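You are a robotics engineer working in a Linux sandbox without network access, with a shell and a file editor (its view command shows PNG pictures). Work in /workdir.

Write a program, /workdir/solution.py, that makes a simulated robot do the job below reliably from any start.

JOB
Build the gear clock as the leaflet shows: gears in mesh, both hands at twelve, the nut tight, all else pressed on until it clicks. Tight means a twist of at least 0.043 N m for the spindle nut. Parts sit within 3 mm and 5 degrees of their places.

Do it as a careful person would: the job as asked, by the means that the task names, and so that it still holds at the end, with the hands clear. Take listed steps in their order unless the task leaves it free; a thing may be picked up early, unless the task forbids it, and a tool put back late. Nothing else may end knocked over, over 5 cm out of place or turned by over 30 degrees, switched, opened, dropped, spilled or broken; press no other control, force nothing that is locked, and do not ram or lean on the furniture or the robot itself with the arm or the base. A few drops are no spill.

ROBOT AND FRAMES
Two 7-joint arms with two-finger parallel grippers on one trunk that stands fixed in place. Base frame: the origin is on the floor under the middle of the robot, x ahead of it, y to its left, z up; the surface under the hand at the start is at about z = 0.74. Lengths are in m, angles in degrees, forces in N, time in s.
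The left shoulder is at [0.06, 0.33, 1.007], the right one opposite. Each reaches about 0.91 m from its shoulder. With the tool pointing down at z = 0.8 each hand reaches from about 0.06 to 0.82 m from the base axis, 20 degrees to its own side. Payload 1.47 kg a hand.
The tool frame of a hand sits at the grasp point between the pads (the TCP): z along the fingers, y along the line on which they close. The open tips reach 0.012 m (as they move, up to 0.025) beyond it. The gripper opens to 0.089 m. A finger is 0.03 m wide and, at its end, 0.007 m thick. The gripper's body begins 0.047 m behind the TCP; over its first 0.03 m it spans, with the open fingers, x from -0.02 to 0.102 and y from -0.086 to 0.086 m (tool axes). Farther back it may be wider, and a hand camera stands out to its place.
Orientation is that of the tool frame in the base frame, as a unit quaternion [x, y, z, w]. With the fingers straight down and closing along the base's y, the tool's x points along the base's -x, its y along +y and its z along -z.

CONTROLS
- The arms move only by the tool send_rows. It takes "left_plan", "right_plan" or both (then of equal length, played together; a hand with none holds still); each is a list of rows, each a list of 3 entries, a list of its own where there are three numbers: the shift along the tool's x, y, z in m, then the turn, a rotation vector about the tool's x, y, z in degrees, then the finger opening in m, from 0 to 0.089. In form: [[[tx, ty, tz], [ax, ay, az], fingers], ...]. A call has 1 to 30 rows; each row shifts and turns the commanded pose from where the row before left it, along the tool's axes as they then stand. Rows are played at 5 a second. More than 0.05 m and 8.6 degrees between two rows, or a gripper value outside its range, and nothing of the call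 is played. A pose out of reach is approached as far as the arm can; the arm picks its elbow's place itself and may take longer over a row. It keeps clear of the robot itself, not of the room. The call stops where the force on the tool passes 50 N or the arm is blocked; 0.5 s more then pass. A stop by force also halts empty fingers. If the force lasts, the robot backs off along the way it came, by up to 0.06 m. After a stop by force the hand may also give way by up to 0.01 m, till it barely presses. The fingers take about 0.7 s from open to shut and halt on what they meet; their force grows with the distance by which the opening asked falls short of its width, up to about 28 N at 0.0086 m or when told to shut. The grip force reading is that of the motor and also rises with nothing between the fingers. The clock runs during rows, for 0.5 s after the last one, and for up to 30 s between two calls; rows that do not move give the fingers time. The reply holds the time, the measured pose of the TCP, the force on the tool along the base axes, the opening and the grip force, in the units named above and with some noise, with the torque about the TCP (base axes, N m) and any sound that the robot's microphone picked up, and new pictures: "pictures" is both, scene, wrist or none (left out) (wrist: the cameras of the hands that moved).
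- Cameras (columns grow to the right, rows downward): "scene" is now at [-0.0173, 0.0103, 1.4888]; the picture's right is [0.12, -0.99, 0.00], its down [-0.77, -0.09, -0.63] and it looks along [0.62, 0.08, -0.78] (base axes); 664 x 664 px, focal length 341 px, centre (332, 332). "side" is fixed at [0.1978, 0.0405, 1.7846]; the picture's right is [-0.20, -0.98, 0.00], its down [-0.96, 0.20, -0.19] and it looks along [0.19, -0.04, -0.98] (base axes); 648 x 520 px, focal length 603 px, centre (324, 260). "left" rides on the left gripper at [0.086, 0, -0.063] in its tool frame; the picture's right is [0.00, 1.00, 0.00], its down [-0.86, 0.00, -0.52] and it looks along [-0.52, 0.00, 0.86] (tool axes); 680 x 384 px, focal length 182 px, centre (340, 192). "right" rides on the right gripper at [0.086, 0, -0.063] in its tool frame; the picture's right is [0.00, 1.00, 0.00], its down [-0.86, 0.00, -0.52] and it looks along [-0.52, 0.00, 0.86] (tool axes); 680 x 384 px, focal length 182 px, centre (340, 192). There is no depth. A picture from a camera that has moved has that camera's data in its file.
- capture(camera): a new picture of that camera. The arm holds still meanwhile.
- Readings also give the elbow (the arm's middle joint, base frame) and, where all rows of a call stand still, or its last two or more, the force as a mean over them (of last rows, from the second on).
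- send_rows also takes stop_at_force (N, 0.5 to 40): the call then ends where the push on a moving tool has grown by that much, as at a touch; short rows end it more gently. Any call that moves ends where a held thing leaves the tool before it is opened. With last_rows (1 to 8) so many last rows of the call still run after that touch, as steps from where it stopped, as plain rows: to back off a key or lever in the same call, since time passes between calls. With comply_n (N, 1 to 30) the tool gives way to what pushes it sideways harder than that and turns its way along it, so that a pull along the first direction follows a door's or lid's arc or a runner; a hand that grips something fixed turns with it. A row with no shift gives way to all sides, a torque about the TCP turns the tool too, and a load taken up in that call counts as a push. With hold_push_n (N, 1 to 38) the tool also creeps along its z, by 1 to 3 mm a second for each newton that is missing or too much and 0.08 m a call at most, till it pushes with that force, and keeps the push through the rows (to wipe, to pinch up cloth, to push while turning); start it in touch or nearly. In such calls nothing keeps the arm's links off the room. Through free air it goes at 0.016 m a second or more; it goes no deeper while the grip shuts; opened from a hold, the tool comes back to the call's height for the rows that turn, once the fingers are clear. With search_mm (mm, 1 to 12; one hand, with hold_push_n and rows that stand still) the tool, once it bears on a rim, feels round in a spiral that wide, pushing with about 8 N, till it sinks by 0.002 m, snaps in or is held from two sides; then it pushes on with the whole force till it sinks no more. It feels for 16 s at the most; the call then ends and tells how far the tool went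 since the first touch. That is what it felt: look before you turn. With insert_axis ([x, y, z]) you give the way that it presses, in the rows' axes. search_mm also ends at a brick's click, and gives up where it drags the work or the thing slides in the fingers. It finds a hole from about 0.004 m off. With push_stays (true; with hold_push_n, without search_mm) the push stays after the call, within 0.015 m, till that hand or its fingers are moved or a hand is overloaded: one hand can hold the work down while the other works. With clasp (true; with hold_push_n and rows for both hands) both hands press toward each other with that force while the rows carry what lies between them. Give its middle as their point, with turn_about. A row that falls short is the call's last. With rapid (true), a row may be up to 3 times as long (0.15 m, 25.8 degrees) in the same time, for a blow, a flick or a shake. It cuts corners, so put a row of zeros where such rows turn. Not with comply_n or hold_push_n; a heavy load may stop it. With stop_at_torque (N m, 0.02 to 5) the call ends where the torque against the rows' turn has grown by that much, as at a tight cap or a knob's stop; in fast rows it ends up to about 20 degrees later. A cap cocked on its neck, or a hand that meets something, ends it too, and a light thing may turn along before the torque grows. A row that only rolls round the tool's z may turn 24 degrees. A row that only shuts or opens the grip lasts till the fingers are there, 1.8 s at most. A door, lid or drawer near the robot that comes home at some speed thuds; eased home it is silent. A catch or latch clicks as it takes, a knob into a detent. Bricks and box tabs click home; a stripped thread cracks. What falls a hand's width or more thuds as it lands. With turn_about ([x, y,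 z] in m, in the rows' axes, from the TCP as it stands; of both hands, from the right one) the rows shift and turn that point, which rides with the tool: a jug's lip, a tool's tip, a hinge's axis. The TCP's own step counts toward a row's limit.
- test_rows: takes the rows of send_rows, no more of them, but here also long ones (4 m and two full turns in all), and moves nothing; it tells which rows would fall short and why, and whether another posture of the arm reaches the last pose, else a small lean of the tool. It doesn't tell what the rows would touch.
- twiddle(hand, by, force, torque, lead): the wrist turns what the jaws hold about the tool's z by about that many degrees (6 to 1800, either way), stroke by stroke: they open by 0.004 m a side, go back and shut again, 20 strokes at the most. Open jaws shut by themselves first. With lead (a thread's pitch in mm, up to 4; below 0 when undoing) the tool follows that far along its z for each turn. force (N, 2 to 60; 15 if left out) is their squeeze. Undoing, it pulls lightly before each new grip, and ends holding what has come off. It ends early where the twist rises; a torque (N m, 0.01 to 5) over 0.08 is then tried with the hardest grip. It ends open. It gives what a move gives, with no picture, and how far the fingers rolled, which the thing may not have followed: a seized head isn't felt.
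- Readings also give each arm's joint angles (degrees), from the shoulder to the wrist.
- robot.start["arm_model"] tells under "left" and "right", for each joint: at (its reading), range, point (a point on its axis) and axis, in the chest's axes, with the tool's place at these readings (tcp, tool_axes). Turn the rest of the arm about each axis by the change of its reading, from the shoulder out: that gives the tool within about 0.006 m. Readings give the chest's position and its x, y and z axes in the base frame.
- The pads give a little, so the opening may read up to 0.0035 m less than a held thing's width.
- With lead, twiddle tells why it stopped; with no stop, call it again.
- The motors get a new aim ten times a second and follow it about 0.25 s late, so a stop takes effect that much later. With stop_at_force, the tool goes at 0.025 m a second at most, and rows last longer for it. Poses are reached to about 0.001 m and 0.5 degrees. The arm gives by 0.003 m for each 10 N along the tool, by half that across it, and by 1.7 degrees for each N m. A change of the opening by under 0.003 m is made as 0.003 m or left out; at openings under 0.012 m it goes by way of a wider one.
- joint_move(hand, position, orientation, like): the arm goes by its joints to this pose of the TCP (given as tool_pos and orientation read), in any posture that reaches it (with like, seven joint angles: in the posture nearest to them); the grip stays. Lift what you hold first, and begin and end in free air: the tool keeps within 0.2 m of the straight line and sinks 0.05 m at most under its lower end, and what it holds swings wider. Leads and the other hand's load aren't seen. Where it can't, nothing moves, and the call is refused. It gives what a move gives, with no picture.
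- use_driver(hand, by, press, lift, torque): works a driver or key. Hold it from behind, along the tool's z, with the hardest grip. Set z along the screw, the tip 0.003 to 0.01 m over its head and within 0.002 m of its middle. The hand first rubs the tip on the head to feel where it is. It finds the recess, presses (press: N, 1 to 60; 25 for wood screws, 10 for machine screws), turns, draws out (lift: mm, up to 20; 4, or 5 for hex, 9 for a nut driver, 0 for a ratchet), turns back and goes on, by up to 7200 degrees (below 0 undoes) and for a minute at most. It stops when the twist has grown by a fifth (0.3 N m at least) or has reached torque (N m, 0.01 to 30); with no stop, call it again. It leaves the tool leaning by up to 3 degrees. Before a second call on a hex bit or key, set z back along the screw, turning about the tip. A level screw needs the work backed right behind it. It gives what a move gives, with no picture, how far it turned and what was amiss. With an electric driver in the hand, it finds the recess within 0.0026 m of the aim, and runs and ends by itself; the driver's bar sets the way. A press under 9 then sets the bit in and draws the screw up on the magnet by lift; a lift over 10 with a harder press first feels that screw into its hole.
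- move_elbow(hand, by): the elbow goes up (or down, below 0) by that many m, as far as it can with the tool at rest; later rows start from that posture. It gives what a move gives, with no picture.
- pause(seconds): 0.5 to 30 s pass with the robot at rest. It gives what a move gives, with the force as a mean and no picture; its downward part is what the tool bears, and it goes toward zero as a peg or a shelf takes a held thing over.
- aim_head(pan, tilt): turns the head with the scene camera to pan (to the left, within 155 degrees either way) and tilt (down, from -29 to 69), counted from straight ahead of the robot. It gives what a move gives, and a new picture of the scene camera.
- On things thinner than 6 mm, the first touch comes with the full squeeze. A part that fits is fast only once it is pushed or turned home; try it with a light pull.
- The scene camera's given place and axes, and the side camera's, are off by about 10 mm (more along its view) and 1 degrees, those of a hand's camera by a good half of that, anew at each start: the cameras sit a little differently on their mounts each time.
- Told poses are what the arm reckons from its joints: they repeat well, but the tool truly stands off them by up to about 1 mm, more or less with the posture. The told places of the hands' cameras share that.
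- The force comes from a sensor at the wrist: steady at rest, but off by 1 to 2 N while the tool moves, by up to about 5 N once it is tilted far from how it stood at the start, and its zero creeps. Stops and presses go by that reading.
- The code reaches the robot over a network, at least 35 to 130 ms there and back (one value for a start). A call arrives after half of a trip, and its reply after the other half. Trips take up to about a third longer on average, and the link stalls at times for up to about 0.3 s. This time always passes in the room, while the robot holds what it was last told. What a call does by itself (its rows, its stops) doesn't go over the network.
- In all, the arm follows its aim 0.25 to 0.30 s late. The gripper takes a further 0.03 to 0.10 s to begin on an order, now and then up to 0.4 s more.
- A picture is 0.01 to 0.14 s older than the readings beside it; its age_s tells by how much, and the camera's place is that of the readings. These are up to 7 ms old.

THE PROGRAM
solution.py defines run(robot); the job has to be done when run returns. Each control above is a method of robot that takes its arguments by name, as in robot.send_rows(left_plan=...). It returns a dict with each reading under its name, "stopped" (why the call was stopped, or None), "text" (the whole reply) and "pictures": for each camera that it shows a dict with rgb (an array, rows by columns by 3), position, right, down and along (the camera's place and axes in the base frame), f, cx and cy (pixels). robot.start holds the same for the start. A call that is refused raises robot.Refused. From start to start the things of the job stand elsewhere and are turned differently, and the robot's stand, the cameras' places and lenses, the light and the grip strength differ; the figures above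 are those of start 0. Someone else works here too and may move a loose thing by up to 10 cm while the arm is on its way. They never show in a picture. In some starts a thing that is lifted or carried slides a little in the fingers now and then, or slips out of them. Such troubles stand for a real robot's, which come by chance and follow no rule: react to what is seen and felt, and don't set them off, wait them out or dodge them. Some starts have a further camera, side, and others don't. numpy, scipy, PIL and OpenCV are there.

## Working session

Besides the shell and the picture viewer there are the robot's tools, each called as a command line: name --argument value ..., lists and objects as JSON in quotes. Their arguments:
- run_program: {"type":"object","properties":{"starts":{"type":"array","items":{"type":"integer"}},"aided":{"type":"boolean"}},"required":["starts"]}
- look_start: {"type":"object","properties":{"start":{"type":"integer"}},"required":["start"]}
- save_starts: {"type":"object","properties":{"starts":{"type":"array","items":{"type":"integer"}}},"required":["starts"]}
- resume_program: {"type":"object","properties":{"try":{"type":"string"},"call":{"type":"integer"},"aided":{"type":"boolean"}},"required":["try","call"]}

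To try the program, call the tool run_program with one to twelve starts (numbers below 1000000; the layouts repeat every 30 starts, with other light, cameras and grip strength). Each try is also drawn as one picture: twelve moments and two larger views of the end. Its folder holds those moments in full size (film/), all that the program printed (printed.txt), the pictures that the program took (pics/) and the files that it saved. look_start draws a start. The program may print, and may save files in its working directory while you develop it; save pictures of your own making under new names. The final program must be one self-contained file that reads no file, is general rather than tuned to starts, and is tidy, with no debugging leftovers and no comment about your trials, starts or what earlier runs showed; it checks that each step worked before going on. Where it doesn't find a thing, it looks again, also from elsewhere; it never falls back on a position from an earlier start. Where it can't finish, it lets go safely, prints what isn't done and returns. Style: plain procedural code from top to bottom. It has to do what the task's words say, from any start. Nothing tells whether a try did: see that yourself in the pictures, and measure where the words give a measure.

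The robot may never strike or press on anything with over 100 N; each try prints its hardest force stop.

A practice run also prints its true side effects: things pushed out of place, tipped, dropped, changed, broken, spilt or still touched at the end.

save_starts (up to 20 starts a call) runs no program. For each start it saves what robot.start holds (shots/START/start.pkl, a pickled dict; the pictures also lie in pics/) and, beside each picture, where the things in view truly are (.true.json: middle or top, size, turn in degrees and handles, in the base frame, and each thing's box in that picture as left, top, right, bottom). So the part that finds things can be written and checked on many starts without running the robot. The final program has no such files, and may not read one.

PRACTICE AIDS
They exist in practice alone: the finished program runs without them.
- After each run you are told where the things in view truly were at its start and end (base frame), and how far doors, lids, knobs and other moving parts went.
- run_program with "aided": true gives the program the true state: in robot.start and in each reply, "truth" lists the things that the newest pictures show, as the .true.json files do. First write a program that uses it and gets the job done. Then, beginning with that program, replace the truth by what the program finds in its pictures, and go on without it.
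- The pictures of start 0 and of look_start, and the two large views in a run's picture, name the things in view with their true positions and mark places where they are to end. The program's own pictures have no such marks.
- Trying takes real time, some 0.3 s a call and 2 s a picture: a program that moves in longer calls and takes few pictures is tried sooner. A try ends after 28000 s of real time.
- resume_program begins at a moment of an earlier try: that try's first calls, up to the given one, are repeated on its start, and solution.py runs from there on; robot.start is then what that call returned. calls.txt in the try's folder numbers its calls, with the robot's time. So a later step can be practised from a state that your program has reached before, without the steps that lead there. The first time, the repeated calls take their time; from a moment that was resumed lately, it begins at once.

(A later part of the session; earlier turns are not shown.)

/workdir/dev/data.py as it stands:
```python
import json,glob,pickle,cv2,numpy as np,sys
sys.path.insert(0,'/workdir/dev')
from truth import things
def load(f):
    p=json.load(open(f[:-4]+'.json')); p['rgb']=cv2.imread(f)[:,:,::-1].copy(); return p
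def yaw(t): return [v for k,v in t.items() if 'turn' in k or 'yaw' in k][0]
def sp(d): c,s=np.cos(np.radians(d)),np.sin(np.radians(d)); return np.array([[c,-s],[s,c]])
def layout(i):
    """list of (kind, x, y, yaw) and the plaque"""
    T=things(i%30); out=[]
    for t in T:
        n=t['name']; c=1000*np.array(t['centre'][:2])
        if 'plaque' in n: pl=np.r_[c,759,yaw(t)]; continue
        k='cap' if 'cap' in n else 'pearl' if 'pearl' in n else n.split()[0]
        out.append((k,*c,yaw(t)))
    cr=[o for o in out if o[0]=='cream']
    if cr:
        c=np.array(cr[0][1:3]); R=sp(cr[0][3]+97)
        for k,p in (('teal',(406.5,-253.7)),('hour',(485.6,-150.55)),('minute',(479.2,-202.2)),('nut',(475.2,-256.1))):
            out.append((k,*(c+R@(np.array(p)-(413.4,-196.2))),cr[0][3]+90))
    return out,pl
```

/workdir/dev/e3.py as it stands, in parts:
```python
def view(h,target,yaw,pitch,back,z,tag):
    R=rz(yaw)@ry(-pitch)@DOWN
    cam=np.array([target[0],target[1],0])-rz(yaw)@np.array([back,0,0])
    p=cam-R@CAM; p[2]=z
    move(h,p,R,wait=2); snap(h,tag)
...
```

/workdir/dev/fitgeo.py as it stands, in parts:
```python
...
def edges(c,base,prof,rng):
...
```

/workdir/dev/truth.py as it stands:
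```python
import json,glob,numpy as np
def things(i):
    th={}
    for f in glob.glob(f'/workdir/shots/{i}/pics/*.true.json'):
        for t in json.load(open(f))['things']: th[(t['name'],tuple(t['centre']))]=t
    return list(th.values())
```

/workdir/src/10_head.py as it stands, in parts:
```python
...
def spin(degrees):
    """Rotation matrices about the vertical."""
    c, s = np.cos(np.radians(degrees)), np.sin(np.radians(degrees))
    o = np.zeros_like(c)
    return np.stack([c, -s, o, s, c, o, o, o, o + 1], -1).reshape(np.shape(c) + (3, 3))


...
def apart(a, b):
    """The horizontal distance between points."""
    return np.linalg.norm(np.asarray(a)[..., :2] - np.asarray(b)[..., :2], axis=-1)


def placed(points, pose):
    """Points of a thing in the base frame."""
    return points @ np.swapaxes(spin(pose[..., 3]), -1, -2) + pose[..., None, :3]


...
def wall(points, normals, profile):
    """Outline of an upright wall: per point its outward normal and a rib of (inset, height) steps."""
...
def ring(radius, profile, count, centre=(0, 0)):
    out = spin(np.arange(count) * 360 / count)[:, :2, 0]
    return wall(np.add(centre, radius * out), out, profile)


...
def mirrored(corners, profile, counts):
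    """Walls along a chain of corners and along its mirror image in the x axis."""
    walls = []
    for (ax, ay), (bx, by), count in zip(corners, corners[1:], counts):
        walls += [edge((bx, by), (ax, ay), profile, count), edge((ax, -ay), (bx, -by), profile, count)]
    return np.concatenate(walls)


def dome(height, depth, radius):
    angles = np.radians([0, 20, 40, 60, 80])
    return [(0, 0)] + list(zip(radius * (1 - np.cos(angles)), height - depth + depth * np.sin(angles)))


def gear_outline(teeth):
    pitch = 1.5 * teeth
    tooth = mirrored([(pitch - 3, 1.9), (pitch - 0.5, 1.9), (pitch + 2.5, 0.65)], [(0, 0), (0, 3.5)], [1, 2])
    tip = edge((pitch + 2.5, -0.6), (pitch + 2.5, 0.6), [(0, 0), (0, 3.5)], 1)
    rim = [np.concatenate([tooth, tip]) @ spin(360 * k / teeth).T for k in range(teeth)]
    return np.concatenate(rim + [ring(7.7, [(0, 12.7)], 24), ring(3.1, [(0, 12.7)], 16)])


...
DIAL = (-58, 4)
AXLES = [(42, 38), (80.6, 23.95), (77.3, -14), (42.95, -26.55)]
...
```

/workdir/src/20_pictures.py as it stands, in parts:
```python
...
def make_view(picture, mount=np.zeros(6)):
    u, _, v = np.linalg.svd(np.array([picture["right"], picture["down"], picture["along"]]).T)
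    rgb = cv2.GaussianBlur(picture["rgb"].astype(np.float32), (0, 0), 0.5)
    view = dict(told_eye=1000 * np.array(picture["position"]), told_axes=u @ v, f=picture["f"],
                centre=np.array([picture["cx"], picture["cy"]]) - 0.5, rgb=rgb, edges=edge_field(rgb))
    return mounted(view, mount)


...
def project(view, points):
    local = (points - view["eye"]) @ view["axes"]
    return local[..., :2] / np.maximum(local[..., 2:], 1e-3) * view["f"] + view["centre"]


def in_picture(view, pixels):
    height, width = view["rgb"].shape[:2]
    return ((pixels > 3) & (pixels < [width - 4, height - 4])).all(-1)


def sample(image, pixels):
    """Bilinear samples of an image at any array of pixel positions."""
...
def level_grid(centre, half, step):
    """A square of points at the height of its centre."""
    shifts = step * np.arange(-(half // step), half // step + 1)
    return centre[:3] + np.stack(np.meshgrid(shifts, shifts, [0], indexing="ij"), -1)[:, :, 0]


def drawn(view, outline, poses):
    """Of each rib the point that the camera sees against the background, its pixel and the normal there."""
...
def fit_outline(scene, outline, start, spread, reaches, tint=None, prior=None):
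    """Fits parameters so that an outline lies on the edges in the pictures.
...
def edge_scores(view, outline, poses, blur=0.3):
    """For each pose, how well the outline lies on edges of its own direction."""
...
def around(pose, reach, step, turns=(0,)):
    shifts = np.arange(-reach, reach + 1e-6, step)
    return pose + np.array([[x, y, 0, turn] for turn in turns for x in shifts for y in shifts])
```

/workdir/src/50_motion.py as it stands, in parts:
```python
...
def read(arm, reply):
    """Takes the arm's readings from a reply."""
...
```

```bash
cd /workdir; grep "held shift" runs/006_start0/log.txt | head -4 | cut -c1-200; cat > src/15_parts.py <<'EOF'


def make_part(outline, rough, period, width, height, radius, tips, tone):
    """period: turn after which it looks the same; width: finger gap on it; tips: fingertips over its foot."""
    return SimpleNamespace(outline=outline, rough=rough, period=period, width=width, height=height, radius=radius,
                           tips=tips, tone=np.array(tone))


def gear(teeth, tone):
    spokes = spin(np.arange(24) * 15)
    flanks = wall(spokes[:, :2, 0] * 1.5 * teeth, spokes[:, :2, 1], [(0, 3)])
    rough = np.concatenate([flanks, ring(3.1, [(0, 12.7)], 8)])
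    return make_part(gear_outline(teeth), rough, 360 / teeth, 16, 13, 1.5 * teeth + 2.5, 6, tone)


def knob(radius, profile, width, tone):
    return make_part(ring(radius, profile, 48), ring(radius, profile, 24), 0, width, profile[-1][1], radius, 2.5, tone)


def clock_hand(radius, bore, blade, counts):
    hub = np.concatenate([ring(radius, [(0, 0), (0, 8.8)], 40), ring(bore, [(0, 8.8)], 16)])
    outline = np.concatenate([hub, mirrored(blade, [(0, 0), (0, 1.2)], counts)])
    return make_part(outline, hub[:40:2], 360, 2 * radius, 9, radius, 3, (-0.08, 0.2, -1.6))


def rose(tone):
    base = [(0, 0), (0, 8.5), (-0.7, 13)]
    outline = np.concatenate([ring(13.1, base, 60), ring(1.2, [(0, 18.3)], 12), ring(5, [(0, 19.5)], 18)])
    return make_part(outline, outline[::3], 0, 29, 21, 15, 7, tone)


# Tones are logarithms of red to green, blue to green and green, relative to the dial's colour.
PARTS = {
    "brass gear": gear(16, (0.14, -0.42, -0.23)),
    "silver gear": gear(11, (-0.06, 0.16, -0.25)),
    "copper gear": gear(14, (0.46, -0.25, -0.88)),
    "black gear": gear(10, (-0.05, 0.17, -1.2)),
    "cap": knob(6.4, dome(12.1, 4.3, 6.4), 12.9, (0.66, 0.16, -1.15)),
    "pearl": knob(6.05, dome(13.3, 4.4, 6.05), 11.7, (0, 0.09, -0.19)),
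    "hour hand": clock_hand(8.45, 4.3, [(9, 1.25), (16, 1.25), (20, 5), (29, 0)], [4, 4, 7]),
    "minute hand": clock_hand(6.95, 3.25, [(8, 1.25), (26, 1.25), (30, 3), (39, 0)], [10, 3, 6]),
    "nut": knob(6.9, [(0, 0), (0, 10), (2, 10.8)], 13.7, (0.16, -0.38, -0.55)),
    "cream rose": rose((0.04, -0.02, -0.48)),
    "pink rose": rose((0.35, 0.16, -0.87)),
    "brown rose": rose((0.36, -0.14, -1.44)),
    "teal rose": rose((-0.49, 0.11, -0.76)),
}
TRAY_TONE = np.array([-0.06, 0.12, -0.64])
TRAY_DEPTH, TABLE_DEPTH = 12.5, 18.5

# The leaflet's steps: part, spot on the plaque, height of the pin there and of the part's foot when it is home.
STEPS = ([(name + " gear", axle, 20.3, 1.1) for name, axle in zip(("brass", "silver", "copper", "black"), AXLES)]
         + [("cap", axle, 20.3, 14.1) for axle in AXLES]
         + [("pearl", DIAL + 47 * spin(angle)[:2, 0], 7.8, 2.3) for angle in (90, 0, -90, 180)]
         + [("hour hand", DIAL, 30, 4), ("minute hand", DIAL, 30, 13.1), ("nut", DIAL, 30, 22.2)]
         + [("cream rose", (-1, 64), 5.5, 0), ("pink rose", (102, 56.3), 5.5, 0),
            ("brown rose", (102, -55.8), 5.5, 0), ("teal rose", (6, -61), 5.5, 0)])
EOF
cat > src/40_find.py <<'EOF'


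# Seeing the parts

def tone_of(colours):
    logs = np.log(colours + 5)
    return np.stack([logs[..., 0] - logs[..., 1], logs[..., 2] - logs[..., 1], logs[..., 1]], -1)


def tone_at(view, points):
    return tone_of(np.median(sample(view["rgb"], project(view, points)), 0))


def tone_gap(a, b):
    return np.linalg.norm((a - b) * [1, 1, 0.22], axis=-1)


def disc(radii, height):
    return np.concatenate([ring(radius, [(0, height)], 16)[:, 1] for radius in radii])


def fit_part(view, part, guess, reach, swing, spread=(2, 2, 0.01, 5)):
    """A part's pose within a reach and a swing of a guess, and how well its outline fits there."""
    swing = min(swing, part.period / 2)
    turns = np.linspace(-swing, swing, 1 + 2 * int(np.ceil(swing / 4)))
    poses = around(guess, reach, 1, turns)
    pose = poses[edge_scores(view, part.outline, poses, 0.6).argmax()]
    pose, _ = fit_outline(lambda trial: [(view, trial)], part.outline, pose, spread, [1.5, 1.2, 1.2])
    return pose, edge_scores(view, part.outline, pose)


def stands_alone(view, part, pose):
    """The share of a ring round a part that shows no edges."""
    _, pixels, _ = drawn(view, ring(part.radius + 5, [(0, 0), (0, 0.7 * part.height)], 32), pose)
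    return np.mean(np.linalg.norm(sample(view["edges"], pixels), axis=-1) < 0.4)


def spot_parts(view, white, name, centre, half):
    """Poses of all upright parts of a kind that stand near a point, at its height."""
    part = PARTS[name]
    grid = level_grid(centre, half, 2)
    core = disc(part.width * np.array([0.15, 0.25, 0.35]), 0.7 * part.height)
    near = tone_of(sample(cv2.medianBlur(view["rgb"], 5), project(view, grid + core.mean(0)))) - white
    likely = cv2.dilate((tone_gap(near, part.tone) < 0.3).astype(np.uint8), np.ones((3, 3))) > 0
    likely &= in_picture(view, project(view, grid))
    if not likely.any():
        return []
    scores = np.zeros(likely.shape, np.float32)
    scores[likely] = edge_scores(view, part.rough, np.c_[grid[likely], np.zeros(likely.sum())], 1)
    peaks = (scores == cv2.dilate(scores, np.ones((7, 7)))) & (scores > 0.1)
    found = []
    for point in grid[peaks][np.argsort(-scores[peaks])[:12]]:
        pose, score = fit_part(view, part, np.r_[point, 0], 2, 180)
        tone = tone_at(view, placed(core, pose)) - white
        rivals = [fit_part(view, other, pose, 1, 180)[1] - 0.5 * tone_gap(tone, other.tone) for other in PARTS.values()
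                  if other is not part and score > 0.3 and tone_gap(tone, other.tone) < 0.25]
        gap = tone_gap(tone, part.tone)
        if "CANDS" in globals(): CANDS.append((name, pose, score, gap, stands_alone(view, part, pose), max(rivals, default=0)))  #dev
        if score > 0.3 and gap < 0.22 and score - 0.5 * gap > max(rivals, default=0) and stands_alone(view, part, pose) > 0.5:
            found.append(pose)
    return found
EOF
cat > dev/t8.py <<'EOF'
import sys,pickle,time; sys.path.insert(0,'dev')
for f in ('10_head','15_parts','20_pictures','30_plaque','40_find'): exec(open(f'src/{f}.py').read())
from data import *
import re
np.set_printoptions(suppress=True, linewidth=220, precision=2)
def log(*a): pass
T={k:[] for k in PARTS}; F={k:[] for k in PARTS}
for run in sys.argv[1:]:
    st=int(run.split('start')[1]); parts,pl=layout(st)
    res={l.split()[1]:[float(x) for x in re.findall(r'float64\((.*?)\)',l)] for l in open(f'runs/{run}/log.txt') if l.startswith('RESULT')}
    for h in ('left','right'):
        fs=sorted(glob.glob(f'runs/{run}/pics/*_{h}.png')); m=np.array(res[h][4:])
        white=tone_at(make_view(load(fs[1]),m),placed(disc([22,28],2.3)+[*DIAL,0],pl))
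        for f in fs[-3:]:
            v=make_view(load(f),m); c=np.r_[(v['eye']+v['axes'][:,2]*150)[:2],746.5]
            for name in PARTS:
                CANDS=[]; t0=time.time(); found=spot_parts(v,white,name,c,170); dt=time.time()-t0
                mine=[p for p in parts if p[0]==name.split()[0]]
                for _,pose,score,gap,alone,riv in CANDS:
                    ok=any(apart(pose,p[1:3])<3.5 for p in mine); acc=any(pose is q for q in found)
                    (T if ok else F)[name].append((score,gap,alone,riv,acc))
                    if acc and not ok: print('FALSE',f,name,pose,np.array([score,gap,alone,riv]))
                for p in mine:
                    px=project(v,np.array([*p[1:3],746]))
                    if 20<px[0]<660 and 20<px[1]<205 and abs(np.array(p[1:3])-c[:2]).max()<160 and not any(apart(q,p[1:3])<3.5 for q in found): print('MISS',f,name,px,[np.array(x[2:]) for x in CANDS if apart(x[1],p[1:3])<5])
                if dt>1.5: print('slow',name,dt)
for k in PARTS:
    t=np.array(T[k]); f=np.array(F[k]).reshape(-1,5); f=f[f[:,1]<.25]
    print(k,len(t),'score',np.percentile(t[:,0],[0,50,100]),'gap',t[:,1].max().round(2),'alone',t[:,2].min().round(2),'lead',(t[:,0]-.5*t[:,1]-t[:,3]).min().round(2),'| false',np.sort(f[:,0])[-4:])
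EOF
time python3 dev/t8.py 011_start24 011_start11
```

```text
brass plaque [419.57  87.12 759.58 174.04] 314 held shift [0.82 1.16 0.  ] yaw -0.8 -0.5 0.7 corr [ 0.02 -1.47]
silver plaque [419.65  86.87 759.32 174.03] 287 held shift [0.69 0.53 0.  ] yaw 19.3 19.322178912247857 0.56 corr [ 0.77 -0.87]
copper plaque [419.67  86.84 759.62 174.01] 254 held shift [0.95 0.67 0.  ] yaw 10.1 10.294425627877189 0.77 corr [ 0.9  -1.28]
black plaque [419.53  86.86 759.16 173.95] 268 held shift [-0.01  0.11  0.  ] yaw -4.1 1.7083468747771349 0.62 corr [1.02 0.57]
MISS runs/011_start24/pics/033_left.png black gear [307.27 125.05] []
FALSE runs/011_start24/pics/033_left.png pearl [511.01 411.64 746.5    0.  ] [0.33 0.15 0.75 0.14]
FALSE runs/011_start24/pics/033_left.png pearl [512.98 298.78 746.5    0.  ] [0.35 0.16 0.72 0.1 ]
FALSE runs/011_start24/pics/033_left.png pearl [530.37 318.32 746.5   -0.  ] [0.35 0.15 0.62 0.08]
FALSE runs/011_start24/pics/033_left.png pearl [518.34 341.01 746.5    0.  ] [0.34 0.18 0.59 0.11]
FALSE runs/011_start24/pics/035_left.png pearl [512.39 297.36 746.5    0.  ] [0.4  0.2  0.59 0.04]
FALSE runs/011_start24/pics/035_left.png pearl [499.64 408.42 746.5    0.  ] [0.32 0.11 0.69 0.04]
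FALSE runs/011_start24/pics/035_left.png pearl [677.58 166.06 746.5    0.  ] [0.35 0.11 0.81 0.08]
FALSE runs/011_start24/pics/035_left.png pearl [695.65 399.36 746.5   -0.  ] [0.33 0.16 0.53 0.02]
FALSE runs/011_start24/pics/035_left.png nut [516.27 335.54 746.5   -0.  ] [ 0.34  0.18  0.69 -0.02]
FALSE runs/011_start24/pics/035_left.png teal rose [685.26 202.54 746.5    0.  ] [0.32 0.17 0.78 0.  ]
MISS runs/011_start24/pics/038_left.png silver gear [515.    23.13] []
MISS runs/011_start24/pics/038_left.png black gear [324.02  39.86] []
FALSE runs/011_start24/pics/038_left.png pearl [490.7  404.55 746.5    0.  ] [0.37 0.14 0.75 0.01]
FALSE runs/011_start24/pics/038_left.png pearl [587.18 330.97 746.5   -0.  ] [0.34 0.19 0.69 0.21]
FALSE runs/011_start24/pics/038_left.png pearl [576.98 336.17 746.5    0.  ] [0.32 0.21 0.84 0.09]
FALSE runs/011_start24/pics/061_right.png pink rose [ 551.86 -266.62  746.5     0.  ] [0.37 0.04 0.72 0.  ]
MISS runs/011_start24/pics/061_right.png pink rose [242.96 159.64] []
MISS runs/011_start24/pics/061_right.png teal rose [286.07 145.51] [array([0.26, 0.08, 0.94, 0.  ])]
FALSE runs/011_start24/pics/063_right.png minute hand [ 592.74 -164.89  746.5   -57.95] [0.31 0.21 0.66 0.11]
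FALSE runs/011_start24/pics/063_right.png pink rose [ 552.42 -263.75  746.5    -0.  ] [0.33 0.07 0.62 0.  ]
FALSE runs/011_start24/pics/066_right.png minute hand [ 681.2  -251.14  746.5   -69.13] [0.3  0.15 0.84 0.17]
FALSE runs/011_start24/pics/066_right.png minute hand [695.15 -70.36 746.5  -72.82] [0.31 0.16 0.62 0.16]
MISS runs/011_start24/pics/066_right.png nut [301.22 165.86] [array([ 0.61,  0.23,  1.  , -0.01])]
MISS runs/011_start24/pics/066_right.png cream rose [322.04  42.89] [array([0.53, 0.04, 1.  , 0.55])]
FALSE runs/011_start24/pics/066_right.png pink rose [ 550.56 -265.19  746.5    -0.  ] [0.39 0.07 0.84 0.  ]
MISS runs/011_start24/pics/066_right.png pink rose [182.67 117.49] [array([0.39, 0.07, 0.84, 0.  ])]
MISS runs/011_start11/pics/033_left.png copper gear [341.79 181.9 ] []
MISS runs/011_start11/pics/033_left.png black gear [287.65 152.81] []
FALSE runs/011_start11/pics/033_left.png pearl [475.53 338.96 746.5    0.  ] [0.41 0.11 0.53 0.17]
FALSE runs/011_start11/pics/033_left.png pearl [473.04 348.31 746.5    0.  ] [0.41 0.16 0.56 0.17]
FALSE runs/011_start11/pics/033_left.png pink rose [595.89 425.42 746.5    0.  ] [0.31 0.06 1.   0.  ]
MISS runs/011_start11/pics/035_left.png brass gear [326.61 170.61] [array([0.58, 0.22, 0.97, 0.2 ])]
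MISS runs/011_start11/pics/038_left.png black gear [280.88  96.18] [array([0.41, 0.15, 1.  , 0.44])]
FALSE runs/011_start11/pics/038_left.png pearl [581.2 293.9 746.5   0. ] [0.31 0.14 0.66 0.12]
FALSE runs/011_start11/pics/061_right.png pearl [ 546.68 -214.86  746.5    -0.  ] [0.47 0.21 0.53 0.09]
FALSE runs/011_start11/pics/063_right.png pearl [ 501.73 -281.36  746.5     0.  ] [ 0.36  0.16  0.78 -0.07]
FALSE runs/011_start11/pics/063_right.png teal rose [676.18 -26.97 746.5   -0.  ] [0.31 0.15 0.59 0.  ]
FALSE runs/011_start11/pics/066_right.png pearl [ 627.9  -318.96  746.5    -0.  ] [ 0.37  0.17  0.66 -0.07]
FALSE runs/011_start11/pics/066_right.png nut [ 700.88 -332.43  746.5     0.  ] [0.3  0.21 0.53 0.  ]
MISS runs/011_start11/pics/066_right.png nut [328.08 202.16] [array([0.66, 0.35, 0.69, 0.  ])]
brass gear 4 score [0.58 0.69 0.74] gap 0.22 alone 0.97 lead 0.02 | false [0.13 0.14 0.16 0.16]
silver gear 5 score [0.39 0.66 0.73] gap 0.12 alone 0.91 lead 0.03 | false [0.18 0.18 0.18 0.18]
copper gear 3 score [0.45 0.58 0.69] gap 0.12 alone 1.0 lead 0.19 | false [0.14 0.14 0.14 0.14]
black gear 2 score [0.41 0.48 0.56] gap 0.15 alone 0.94 lead -0.11 | false [0.37 0.38 0.42 0.44]
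cap 22 score [0.25 0.75 0.8 ] gap 0.27 alone 0.62 lead 0.11 | false [0.26 0.32 0.4  0.48]
pearl 19 score [0.49 0.72 0.85] gap 0.16 alone 0.91 lead 0.41 | false [0.51 0.53 0.54 0.61]
hour hand 4 score [0.61 0.64 0.7 ] gap 0.19 alone 0.66 lead 0.25 | false [0.32 0.33 0.35 0.39]
minute hand 6 score [0.56 0.67 0.7 ] gap 0.22 alone 0.69 lead 0.31 | false [0.36 0.38 0.41 0.42]
nut 4 score [0.61 0.66 0.75] gap 0.35 alone 0.69 lead 0.49 | false [0.41 0.65 0.68 0.7 ]
cream rose 5 score [0.35 0.45 0.6 ] gap 0.15 alone 0.69 lead -0.04 | false [0.28 0.3  0.3  0.3 ]
pink rose 2 score [0.37 0.4  0.44] gap 0.17 alone 0.62 lead -0.03 | false [0.33 0.35 0.37 0.39]
brown rose 5 score [0.35 0.44 0.44] gap 0.15 alone 0.78 lead 0.28 | false [0.24 0.34 0.35 0.4 ]
teal rose 6 score [0.26 0.39 0.47] gap 0.16 alone 0.75 lead 0.22 | false [0.23 0.23 0.31 0.32]
real	0m36.989s
user	0m35.167s
sys	0m1.629s
```

```bash
cd /workdir; cat > dev/t9.py <<'EOF'
import sys,pickle,time; sys.path.insert(0,'dev')
for f in ('10_head','15_parts','20_pictures'): exec(open(f'src/{f}.py').read())
from data import *
def clutter(rgb):
    logs=np.log(cv2.GaussianBlur(rgb,(0,0),0.7)+20)
    gx,gy=cv2.Scharr(logs,-1,1,0)/32,cv2.Scharr(logs,-1,0,1)/32
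    busy=np.sqrt((gx*gx+gy*gy).sum(-1))>0.035
    busy=cv2.morphologyEx(busy.astype(np.uint8),cv2.MORPH_CLOSE,np.ones((3,3)))
    _,labels,stats,_=cv2.connectedComponentsWithStats(1-busy,connectivity=4)
    return (labels==0)|(stats[labels,cv2.CC_STAT_AREA]<400)
ims=[]
for f in ['011_start24/pics/033_left','011_start24/pics/038_left','011_start24/pics/063_right','011_start11/pics/038_left','011_start11/pics/061_right','011_start11/pics/063_right']:
    v=make_view(load(f'runs/{f}.png')); m=clutter(v['rgb'])
    im=v['rgb'].copy(); im[~m]=im[~m]*.3+[0,120,0]
    ims.append(im[:300,:,::-1].astype('u1'))
cv2.imwrite('dev/a.png',np.vstack([np.hstack(ims[:3]),np.hstack(ims[3:])]))
L=pickle.load(open('runs/005_start0/log.pkl','rb'))
ims=[]
M=np.array([0.49,-1.12,0.32,-0.34,0.06,0.66])
for p in L:
    if p['tag']!='parts' or p['cam']!='right': continue
    v=make_view(p,M)
    for c in ((413.4,-196.2),(406.5,-253.7)):
        pose=np.array([*c,746,0.]); px=project(v,pose[:3]+[0,0,10])
        if not(40<px[0]<640 and 40<px[1]<230): continue
        x0,y0=(px-32).astype(int); im=cv2.resize(p['rgb'][y0:y0+64,x0:x0+64,::-1],None,fx=5,fy=5,interpolation=cv2.INTER_CUBIC)
        for q in drawn(v,PARTS['teal rose'].outline,pose)[1]: cv2.circle(im,tuple(((q-[x0,y0]+.5)*5).astype(int)),1,(0,0,255),-1)
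        ims.append(im)
print(len(ims)); ims=(ims*3)[:12]
cv2.imwrite('dev/b.png',np.vstack([np.hstack(ims[:6]),np.hstack(ims[6:])]))
EOF
python3 dev/t9.py
```

```text
31
```

View /workdir/dev/a.png

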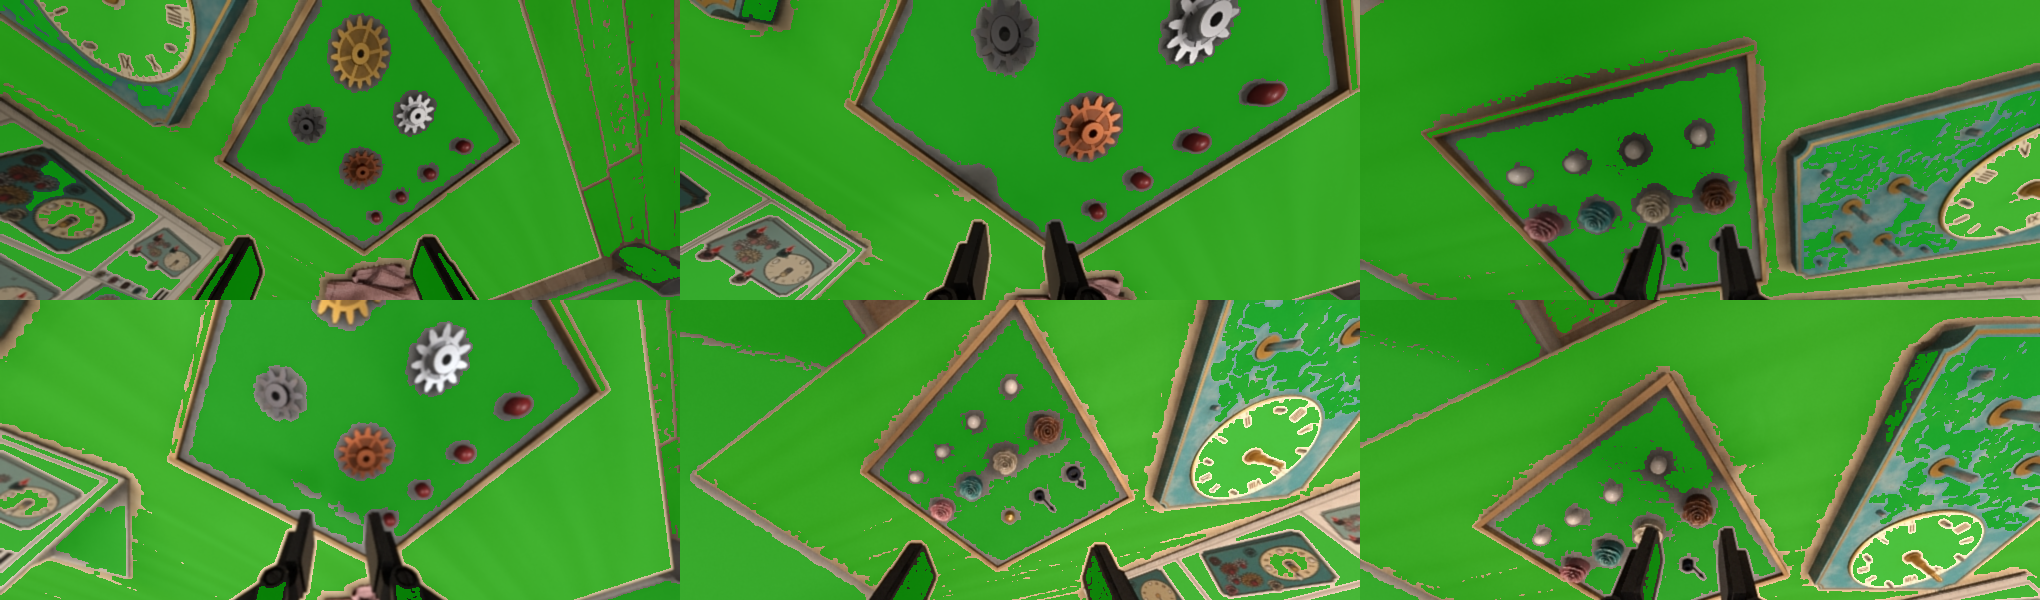

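View /workdir/dev/b.png

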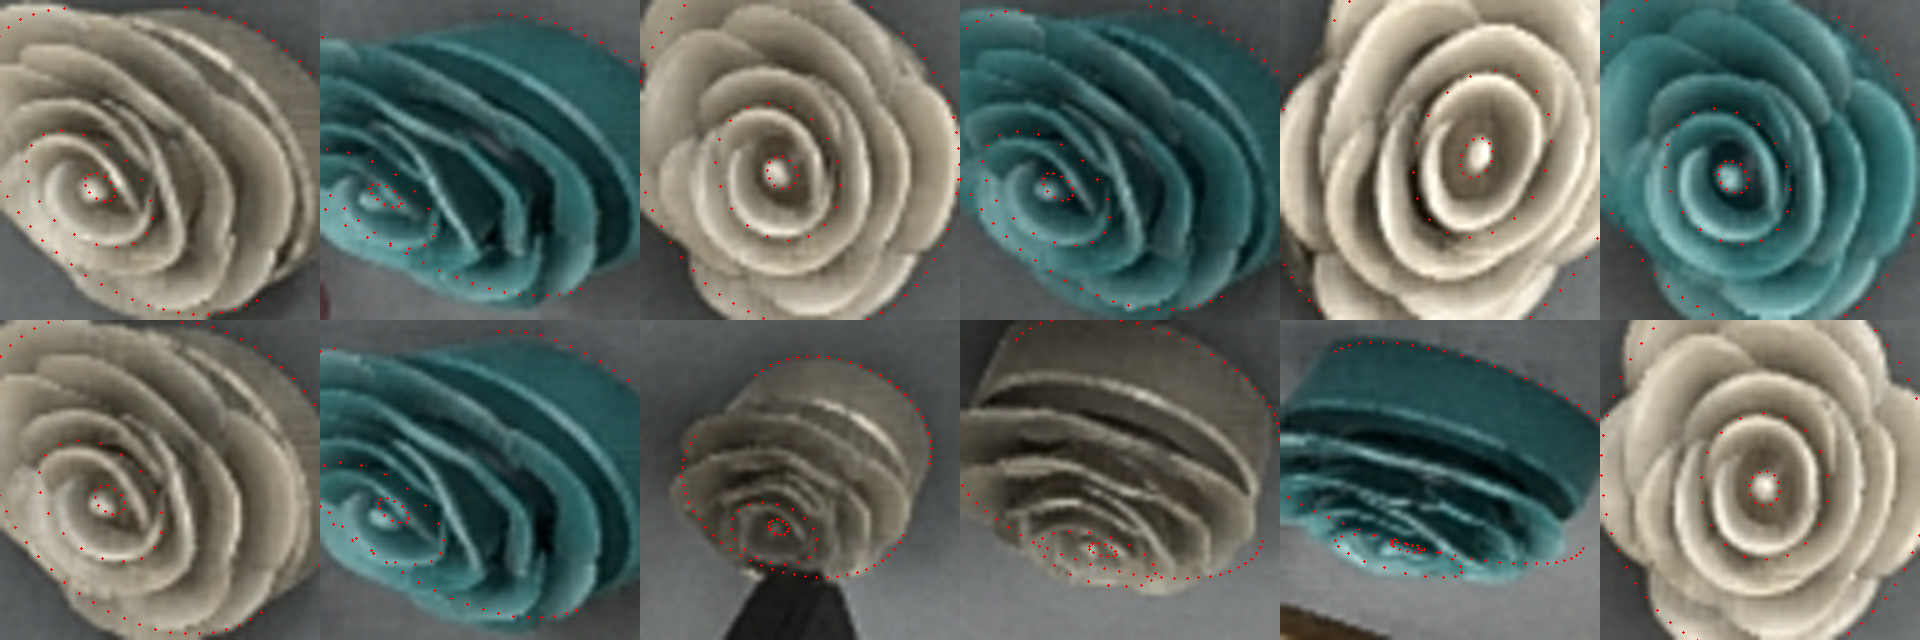

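```bash
cd /workdir && ls -la . src dev && cat src/10_head.py src/15_parts.py
```

```text
.:
total 52
drwxr-xr-x  8 agent agent  4096 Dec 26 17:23 .
drwxr-xr-x 22 root  root   4096 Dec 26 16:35 ..
drwxr-xr-x  2 agent agent  4096 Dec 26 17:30 dev
drwxr-xr-x  2 agent agent  4096 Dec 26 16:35 pics
drwxr-xr-x 12 agent agent  4096 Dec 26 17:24 runs
drwxr-xr-x 32 agent agent  4096 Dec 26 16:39 shots
-rw-r--r--  1 agent agent 18914 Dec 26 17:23 solution.py
drwxr-xr-x  2 agent agent  4096 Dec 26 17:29 src
drwxr-xr-x  3 agent agent  4096 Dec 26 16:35 start0

dev:
total 42188
drwxr-xr-x 2 agent agent    4096 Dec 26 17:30 .
drwxr-xr-x 8 agent agent    4096 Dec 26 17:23 ..
-rw-r--r-- 1 agent agent 1366356 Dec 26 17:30 a.png
-rw-r--r-- 1 agent agent 1509383 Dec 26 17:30 b.png
-rw-r--r-- 1 agent agent    1768 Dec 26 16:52 ba.npy
-rw-r--r-- 1 agent agent    4249 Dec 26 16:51 ba.py
-rw-r--r-- 1 agent agent     550 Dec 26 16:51 ba_view.py
-rw-r--r-- 1 agent agent    2378 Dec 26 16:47 base.py
-rw-r--r-- 1 agent agent    9530 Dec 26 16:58 core.py
-rw-r--r-- 1 agent agent    1022 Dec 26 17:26 data.py
-rw-r--r-- 1 agent agent     938 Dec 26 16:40 e1.py
-rw-r--r-- 1 agent agent    1369 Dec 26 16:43 e2.py
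-rw-r--r-- 1 agent agent    1854 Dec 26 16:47 e3.py
-rw-r--r-- 1 agent agent    2029 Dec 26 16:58 e4.py
-rw-r--r-- 1 agent agent     602 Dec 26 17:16 e5.py
-rw-r--r-- 1 agent agent    1266 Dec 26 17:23 e6.py
-rw-r--r-- 1 agent agent    3631 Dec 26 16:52 fitgeo.py
-rw-r--r-- 1 agent agent    1944 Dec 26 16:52 fitgeo2.py
-rw-r--r-- 1 agent agent     637 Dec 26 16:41 leaf.py
-rw-r--r-- 1 agent agent 1602222 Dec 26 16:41 leaf0.png
-rw-r--r-- 1 agent agent 1926121 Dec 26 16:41 leaf1.png
-rw-r--r-- 1 agent agent 1633671 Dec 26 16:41 leaf2.png
-rw-r--r-- 1 agent agent 2224958 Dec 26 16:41 leaf3.png
-rw-r--r-- 1 agent agent 2659220 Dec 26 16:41 leaf4.png
-rw-r--r-- 1 agent agent 2247608 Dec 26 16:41 leaf5.png
-rw-r--r-- 1 agent agent 1881537 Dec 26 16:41 leaf6.png
-rw-r--r-- 1 agent agent 2267188 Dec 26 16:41 leaf7.png
-rw-r--r-- 1 agent agent 1927953 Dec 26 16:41 leaf8.png
-rw-r--r-- 1 agent agent     208 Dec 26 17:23 log.py
-rw-r--r-- 1 agent agent 3872899 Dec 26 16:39 m0.png
-rw-r--r-- 1 agent agent 3760077 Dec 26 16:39 m12.png
-rw-r--r-- 1 agent agent 3575864 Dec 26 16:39 m18.png
-rw-r--r-- 1 agent agent 3660390 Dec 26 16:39 m24.png
-rw-r--r-- 1 agent agent 3720412 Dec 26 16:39 m6.png
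-rw-r--r-- 1 agent agent     966 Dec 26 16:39 mont.py
-rw-r--r-- 1 agent agent    4268 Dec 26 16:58 mot.py
-rw-r--r-- 1 agent agent     510 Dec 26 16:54 pink.py
-rw-r--r-- 1 agent agent 3177722 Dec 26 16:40 s.png
-rw-r--r-- 1 agent agent    1895 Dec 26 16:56 t1.py
-rw-r--r-- 1 agent agent    3188 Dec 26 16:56 t2.py
-rw-r--r-- 1 agent agent     664 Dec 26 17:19 t3.py
-rw-r--r-- 1 agent agent     628 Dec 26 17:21 t4.py
-rw-r--r-- 1 agent agent    1096 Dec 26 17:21 t5.py
-rw-r--r-- 1 agent agent     617 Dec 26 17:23 t6.py
-rw-r--r-- 1 agent agent    1830 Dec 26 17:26 t7.py
-rw-r--r-- 1 agent agent    2015 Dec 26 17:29 t8.py
-rw-r--r-- 1 agent agent    1722 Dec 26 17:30 t9.py
-rw-r--r-- 1 agent agent     715 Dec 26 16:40 tri.py
-rw-r--r-- 1 agent agent     231 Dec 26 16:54 truth.py
-rw-r--r-- 1 agent agent     946 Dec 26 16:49 vis.py

src:
total 40
drwxr-xr-x 2 agent agent 4096 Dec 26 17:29 .
drwxr-xr-x 8 agent agent 4096 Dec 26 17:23 ..
-rw-r--r-- 1 agent agent 3886 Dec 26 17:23 10_head.py
-rw-r--r-- 1 agent agent 3007 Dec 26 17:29 15_parts.py
-rw-r--r-- 1 agent agent 5999 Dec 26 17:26 20_pictures.py
-rw-r--r-- 1 agent agent 2995 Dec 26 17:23 30_plaque.py
-rw-r--r-- 1 agent agent 2874 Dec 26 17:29 40_find.py
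-rw-r--r-- 1 agent agent 4583 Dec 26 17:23 50_motion.py
"""Builds the gear clock. Lengths are in mm and angles in degrees; a pose is x, y, z and the turn about the vertical."""
from types import SimpleNamespace

import cv2
import numpy as np
from scipy.optimize import least_squares
from scipy.spatial.transform import Rotation

UP = np.array([0.0, 0.0, 1.0])
DOWN = np.diag([-1.0, 1.0, -1.0])
STILL = np.zeros(3)


# Geometry

def spin(degrees):
    """Rotation matrices about the vertical."""
    c, s = np.cos(np.radians(degrees)), np.sin(np.radians(degrees))
    o = np.zeros_like(c)
    return np.stack([c, -s, o, s, c, o, o, o, o + 1], -1).reshape(np.shape(c) + (3, 3))


def turned(rotvec):
    return Rotation.from_rotvec(rotvec, degrees=True).as_matrix()


def turn_of(matrix):
    return Rotation.from_matrix(matrix).as_rotvec(degrees=True)


def unit(v):
    return v / (np.linalg.norm(v, axis=-1, keepdims=True) + 1e-12)


def bearing(v):
    return np.degrees(np.arctan2(v[1], v[0]))


def wrapped(angle, period=360):
    return (angle + period / 2) % period - period / 2


def apart(a, b):
    """The horizontal distance between points."""
    return np.linalg.norm(np.asarray(a)[..., :2] - np.asarray(b)[..., :2], axis=-1)


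def placed(points, pose):
    """Points of a thing in the base frame."""
    return points @ np.swapaxes(spin(pose[..., 3]), -1, -2) + pose[..., None, :3]


def on_plaque(plaque, spot, height=0.0):
    return plaque[:3] + spin(plaque[3]) @ [spot[0], spot[1], height]


# Outlines of the things

def wall(points, normals, profile):
    """Outline of an upright wall: per point its outward normal and a rib of (inset, height) steps."""
    profile = np.array(list(profile) + [profile[-1]] * (6 - len(profile)), float)
    out = np.c_[unit(np.array(normals, float)), np.zeros(len(points))]
    foot = np.c_[points, np.zeros(len(points))]
    ribs = foot[:, None] - out[:, None] * profile[:, :1] + UP * profile[:, 1:]
    return np.concatenate([out[:, None], ribs], 1)


def ring(radius, profile, count, centre=(0, 0)):
    out = spin(np.arange(count) * 360 / count)[:, :2, 0]
    return wall(np.add(centre, radius * out), out, profile)


def edge(start, end, profile, count):
    """A straight wall whose outside lies to the right of the way from start to end."""
    way = np.subtract(end, start)
    points = start + way * (np.arange(count)[:, None] + 0.5) / count
    return wall(points, [[way[1], -way[0]]] * count, profile)


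def mirrored(corners, profile, counts):
    """Walls along a chain of corners and along its mirror image in the x axis."""
    walls = []
    for (ax, ay), (bx, by), count in zip(corners, corners[1:], counts):
        walls += [edge((bx, by), (ax, ay), profile, count), edge((ax, -ay), (bx, -by), profile, count)]
    return np.concatenate(walls)


def dome(height, depth, radius):
    angles = np.radians([0, 20, 40, 60, 80])
    return [(0, 0)] + list(zip(radius * (1 - np.cos(angles)), height - depth + depth * np.sin(angles)))


def gear_outline(teeth):
    pitch = 1.5 * teeth
    tooth = mirrored([(pitch - 3, 1.9), (pitch - 0.5, 1.9), (pitch + 2.5, 0.65)], [(0, 0), (0, 3.5)], [1, 2])
    tip = edge((pitch + 2.5, -0.6), (pitch + 2.5, 0.6), [(0, 0), (0, 3.5)], 1)
    rim = [np.concatenate([tooth, tip]) @ spin(360 * k / teeth).T for k in range(teeth)]
    return np.concatenate(rim + [ring(7.7, [(0, 12.7)], 24), ring(3.1, [(0, 12.7)], 16)])


FLAT = [(0, 0)]
WARM = np.array([1, -0.5, -0.5])
DIAL = (-58, 4)
AXLES = [(42, 38), (80.6, 23.95), (77.3, -14), (42.95, -26.55)]
PLAQUE = np.concatenate(
    [ring(59.35, [(0, 0), (0, 2.3)], 120, DIAL)] + [ring(8, [(0, 0), (0, 1.1)], 24, axle) for axle in AXLES]
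    + [edge((-108, 80.45), (108, 80.45), FLAT, 70), edge((108, -80.45), (-108, -80.45), FLAT, 70),
       edge((120.55, 68), (120.55, -68), FLAT, 44), edge((-120.55, -68), (-120.55, 68), FLAT, 44)])
BARE_SPOTS = [(54, -58), (55, 64), (-103, -64), (-103, 68)]


def make_part(outline, rough, period, width, height, radius, tips, tone):
    """period: turn after which it looks the same; width: finger gap on it; tips: fingertips over its foot."""
    return SimpleNamespace(outline=outline, rough=rough, period=period, width=width, height=height, radius=radius,
                           tips=tips, tone=np.array(tone))


def gear(teeth, tone):
    spokes = spin(np.arange(24) * 15)
    flanks = wall(spokes[:, :2, 0] * 1.5 * teeth, spokes[:, :2, 1], [(0, 3)])
    rough = np.concatenate([flanks, ring(3.1, [(0, 12.7)], 8)])
    return make_part(gear_outline(teeth), rough, 360 / teeth, 16, 13, 1.5 * teeth + 2.5, 6, tone)


def knob(radius, profile, width, tone):
    return make_part(ring(radius, profile, 48), ring(radius, profile, 24), 0, width, profile[-1][1], radius, 2.5, tone)


def clock_hand(radius, bore, blade, counts):
    hub = np.concatenate([ring(radius, [(0, 0), (0, 8.8)], 40), ring(bore, [(0, 8.8)], 16)])
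    outline = np.concatenate([hub, mirrored(blade, [(0, 0), (0, 1.2)], counts)])
    return make_part(outline, hub[:40:2], 360, 2 * radius, 9, radius, 3, (-0.08, 0.2, -1.6))


def rose(tone):
    base = [(0, 0), (0, 8.5), (-0.7, 13)]
    outline = np.concatenate([ring(13.1, base, 60), ring(1.2, [(0, 18.3)], 12), ring(5, [(0, 19.5)], 18)])
    return make_part(outline, outline[::3], 0, 29, 21, 15, 7, tone)


# Tones are logarithms of red to green, blue to green and green, relative to the dial's colour.
PARTS = {
    "brass gear": gear(16, (0.14, -0.42, -0.23)),
    "silver gear": gear(11, (-0.06, 0.16, -0.25)),
    "copper gear": gear(14, (0.46, -0.25, -0.88)),
    "black gear": gear(10, (-0.05, 0.17, -1.2)),
    "cap": knob(6.4, dome(12.1, 4.3, 6.4), 12.9, (0.66, 0.16, -1.15)),
    "pearl": knob(6.05, dome(13.3, 4.4, 6.05), 11.7, (0, 0.09, -0.19)),
    "hour hand": clock_hand(8.45, 4.3, [(9, 1.25), (16, 1.25), (20, 5), (29, 0)], [4, 4, 7]),
    "minute hand": clock_hand(6.95, 3.25, [(8, 1.25), (26, 1.25), (30, 3), (39, 0)], [10, 3, 6]),
    "nut": knob(6.9, [(0, 0), (0, 10), (2, 10.8)], 13.7, (0.16, -0.38, -0.55)),
    "cream rose": rose((0.04, -0.02, -0.48)),
    "pink rose": rose((0.35, 0.16, -0.87)),
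    "brown rose": rose((0.36, -0.14, -1.44)),
    "teal rose": rose((-0.49, 0.11, -0.76)),
}
TRAY_TONE = np.array([-0.06, 0.12, -0.64])
TRAY_DEPTH, TABLE_DEPTH = 12.5, 18.5

# The leaflet's steps: part, spot on the plaque, height of the pin there and of the part's foot when it is home.
STEPS = ([(name + " gear", axle, 20.3, 1.1) for name, axle in zip(("brass", "silver", "copper", "black"), AXLES)]
         + [("cap", axle, 20.3, 14.1) for axle in AXLES]
         + [("pearl", DIAL + 47 * spin(angle)[:2, 0], 7.8, 2.3) for angle in (90, 0, -90, 180)]
         + [("hour hand", DIAL, 30, 4), ("minute hand", DIAL, 30, 13.1), ("nut", DIAL, 30, 22.2)]
         + [("cream rose", (-1, 64), 5.5, 0), ("pink rose", (102, 56.3), 5.5, 0),
            ("brown rose", (102, -55.8), 5.5, 0), ("teal rose", (6, -61), 5.5, 0)])
```

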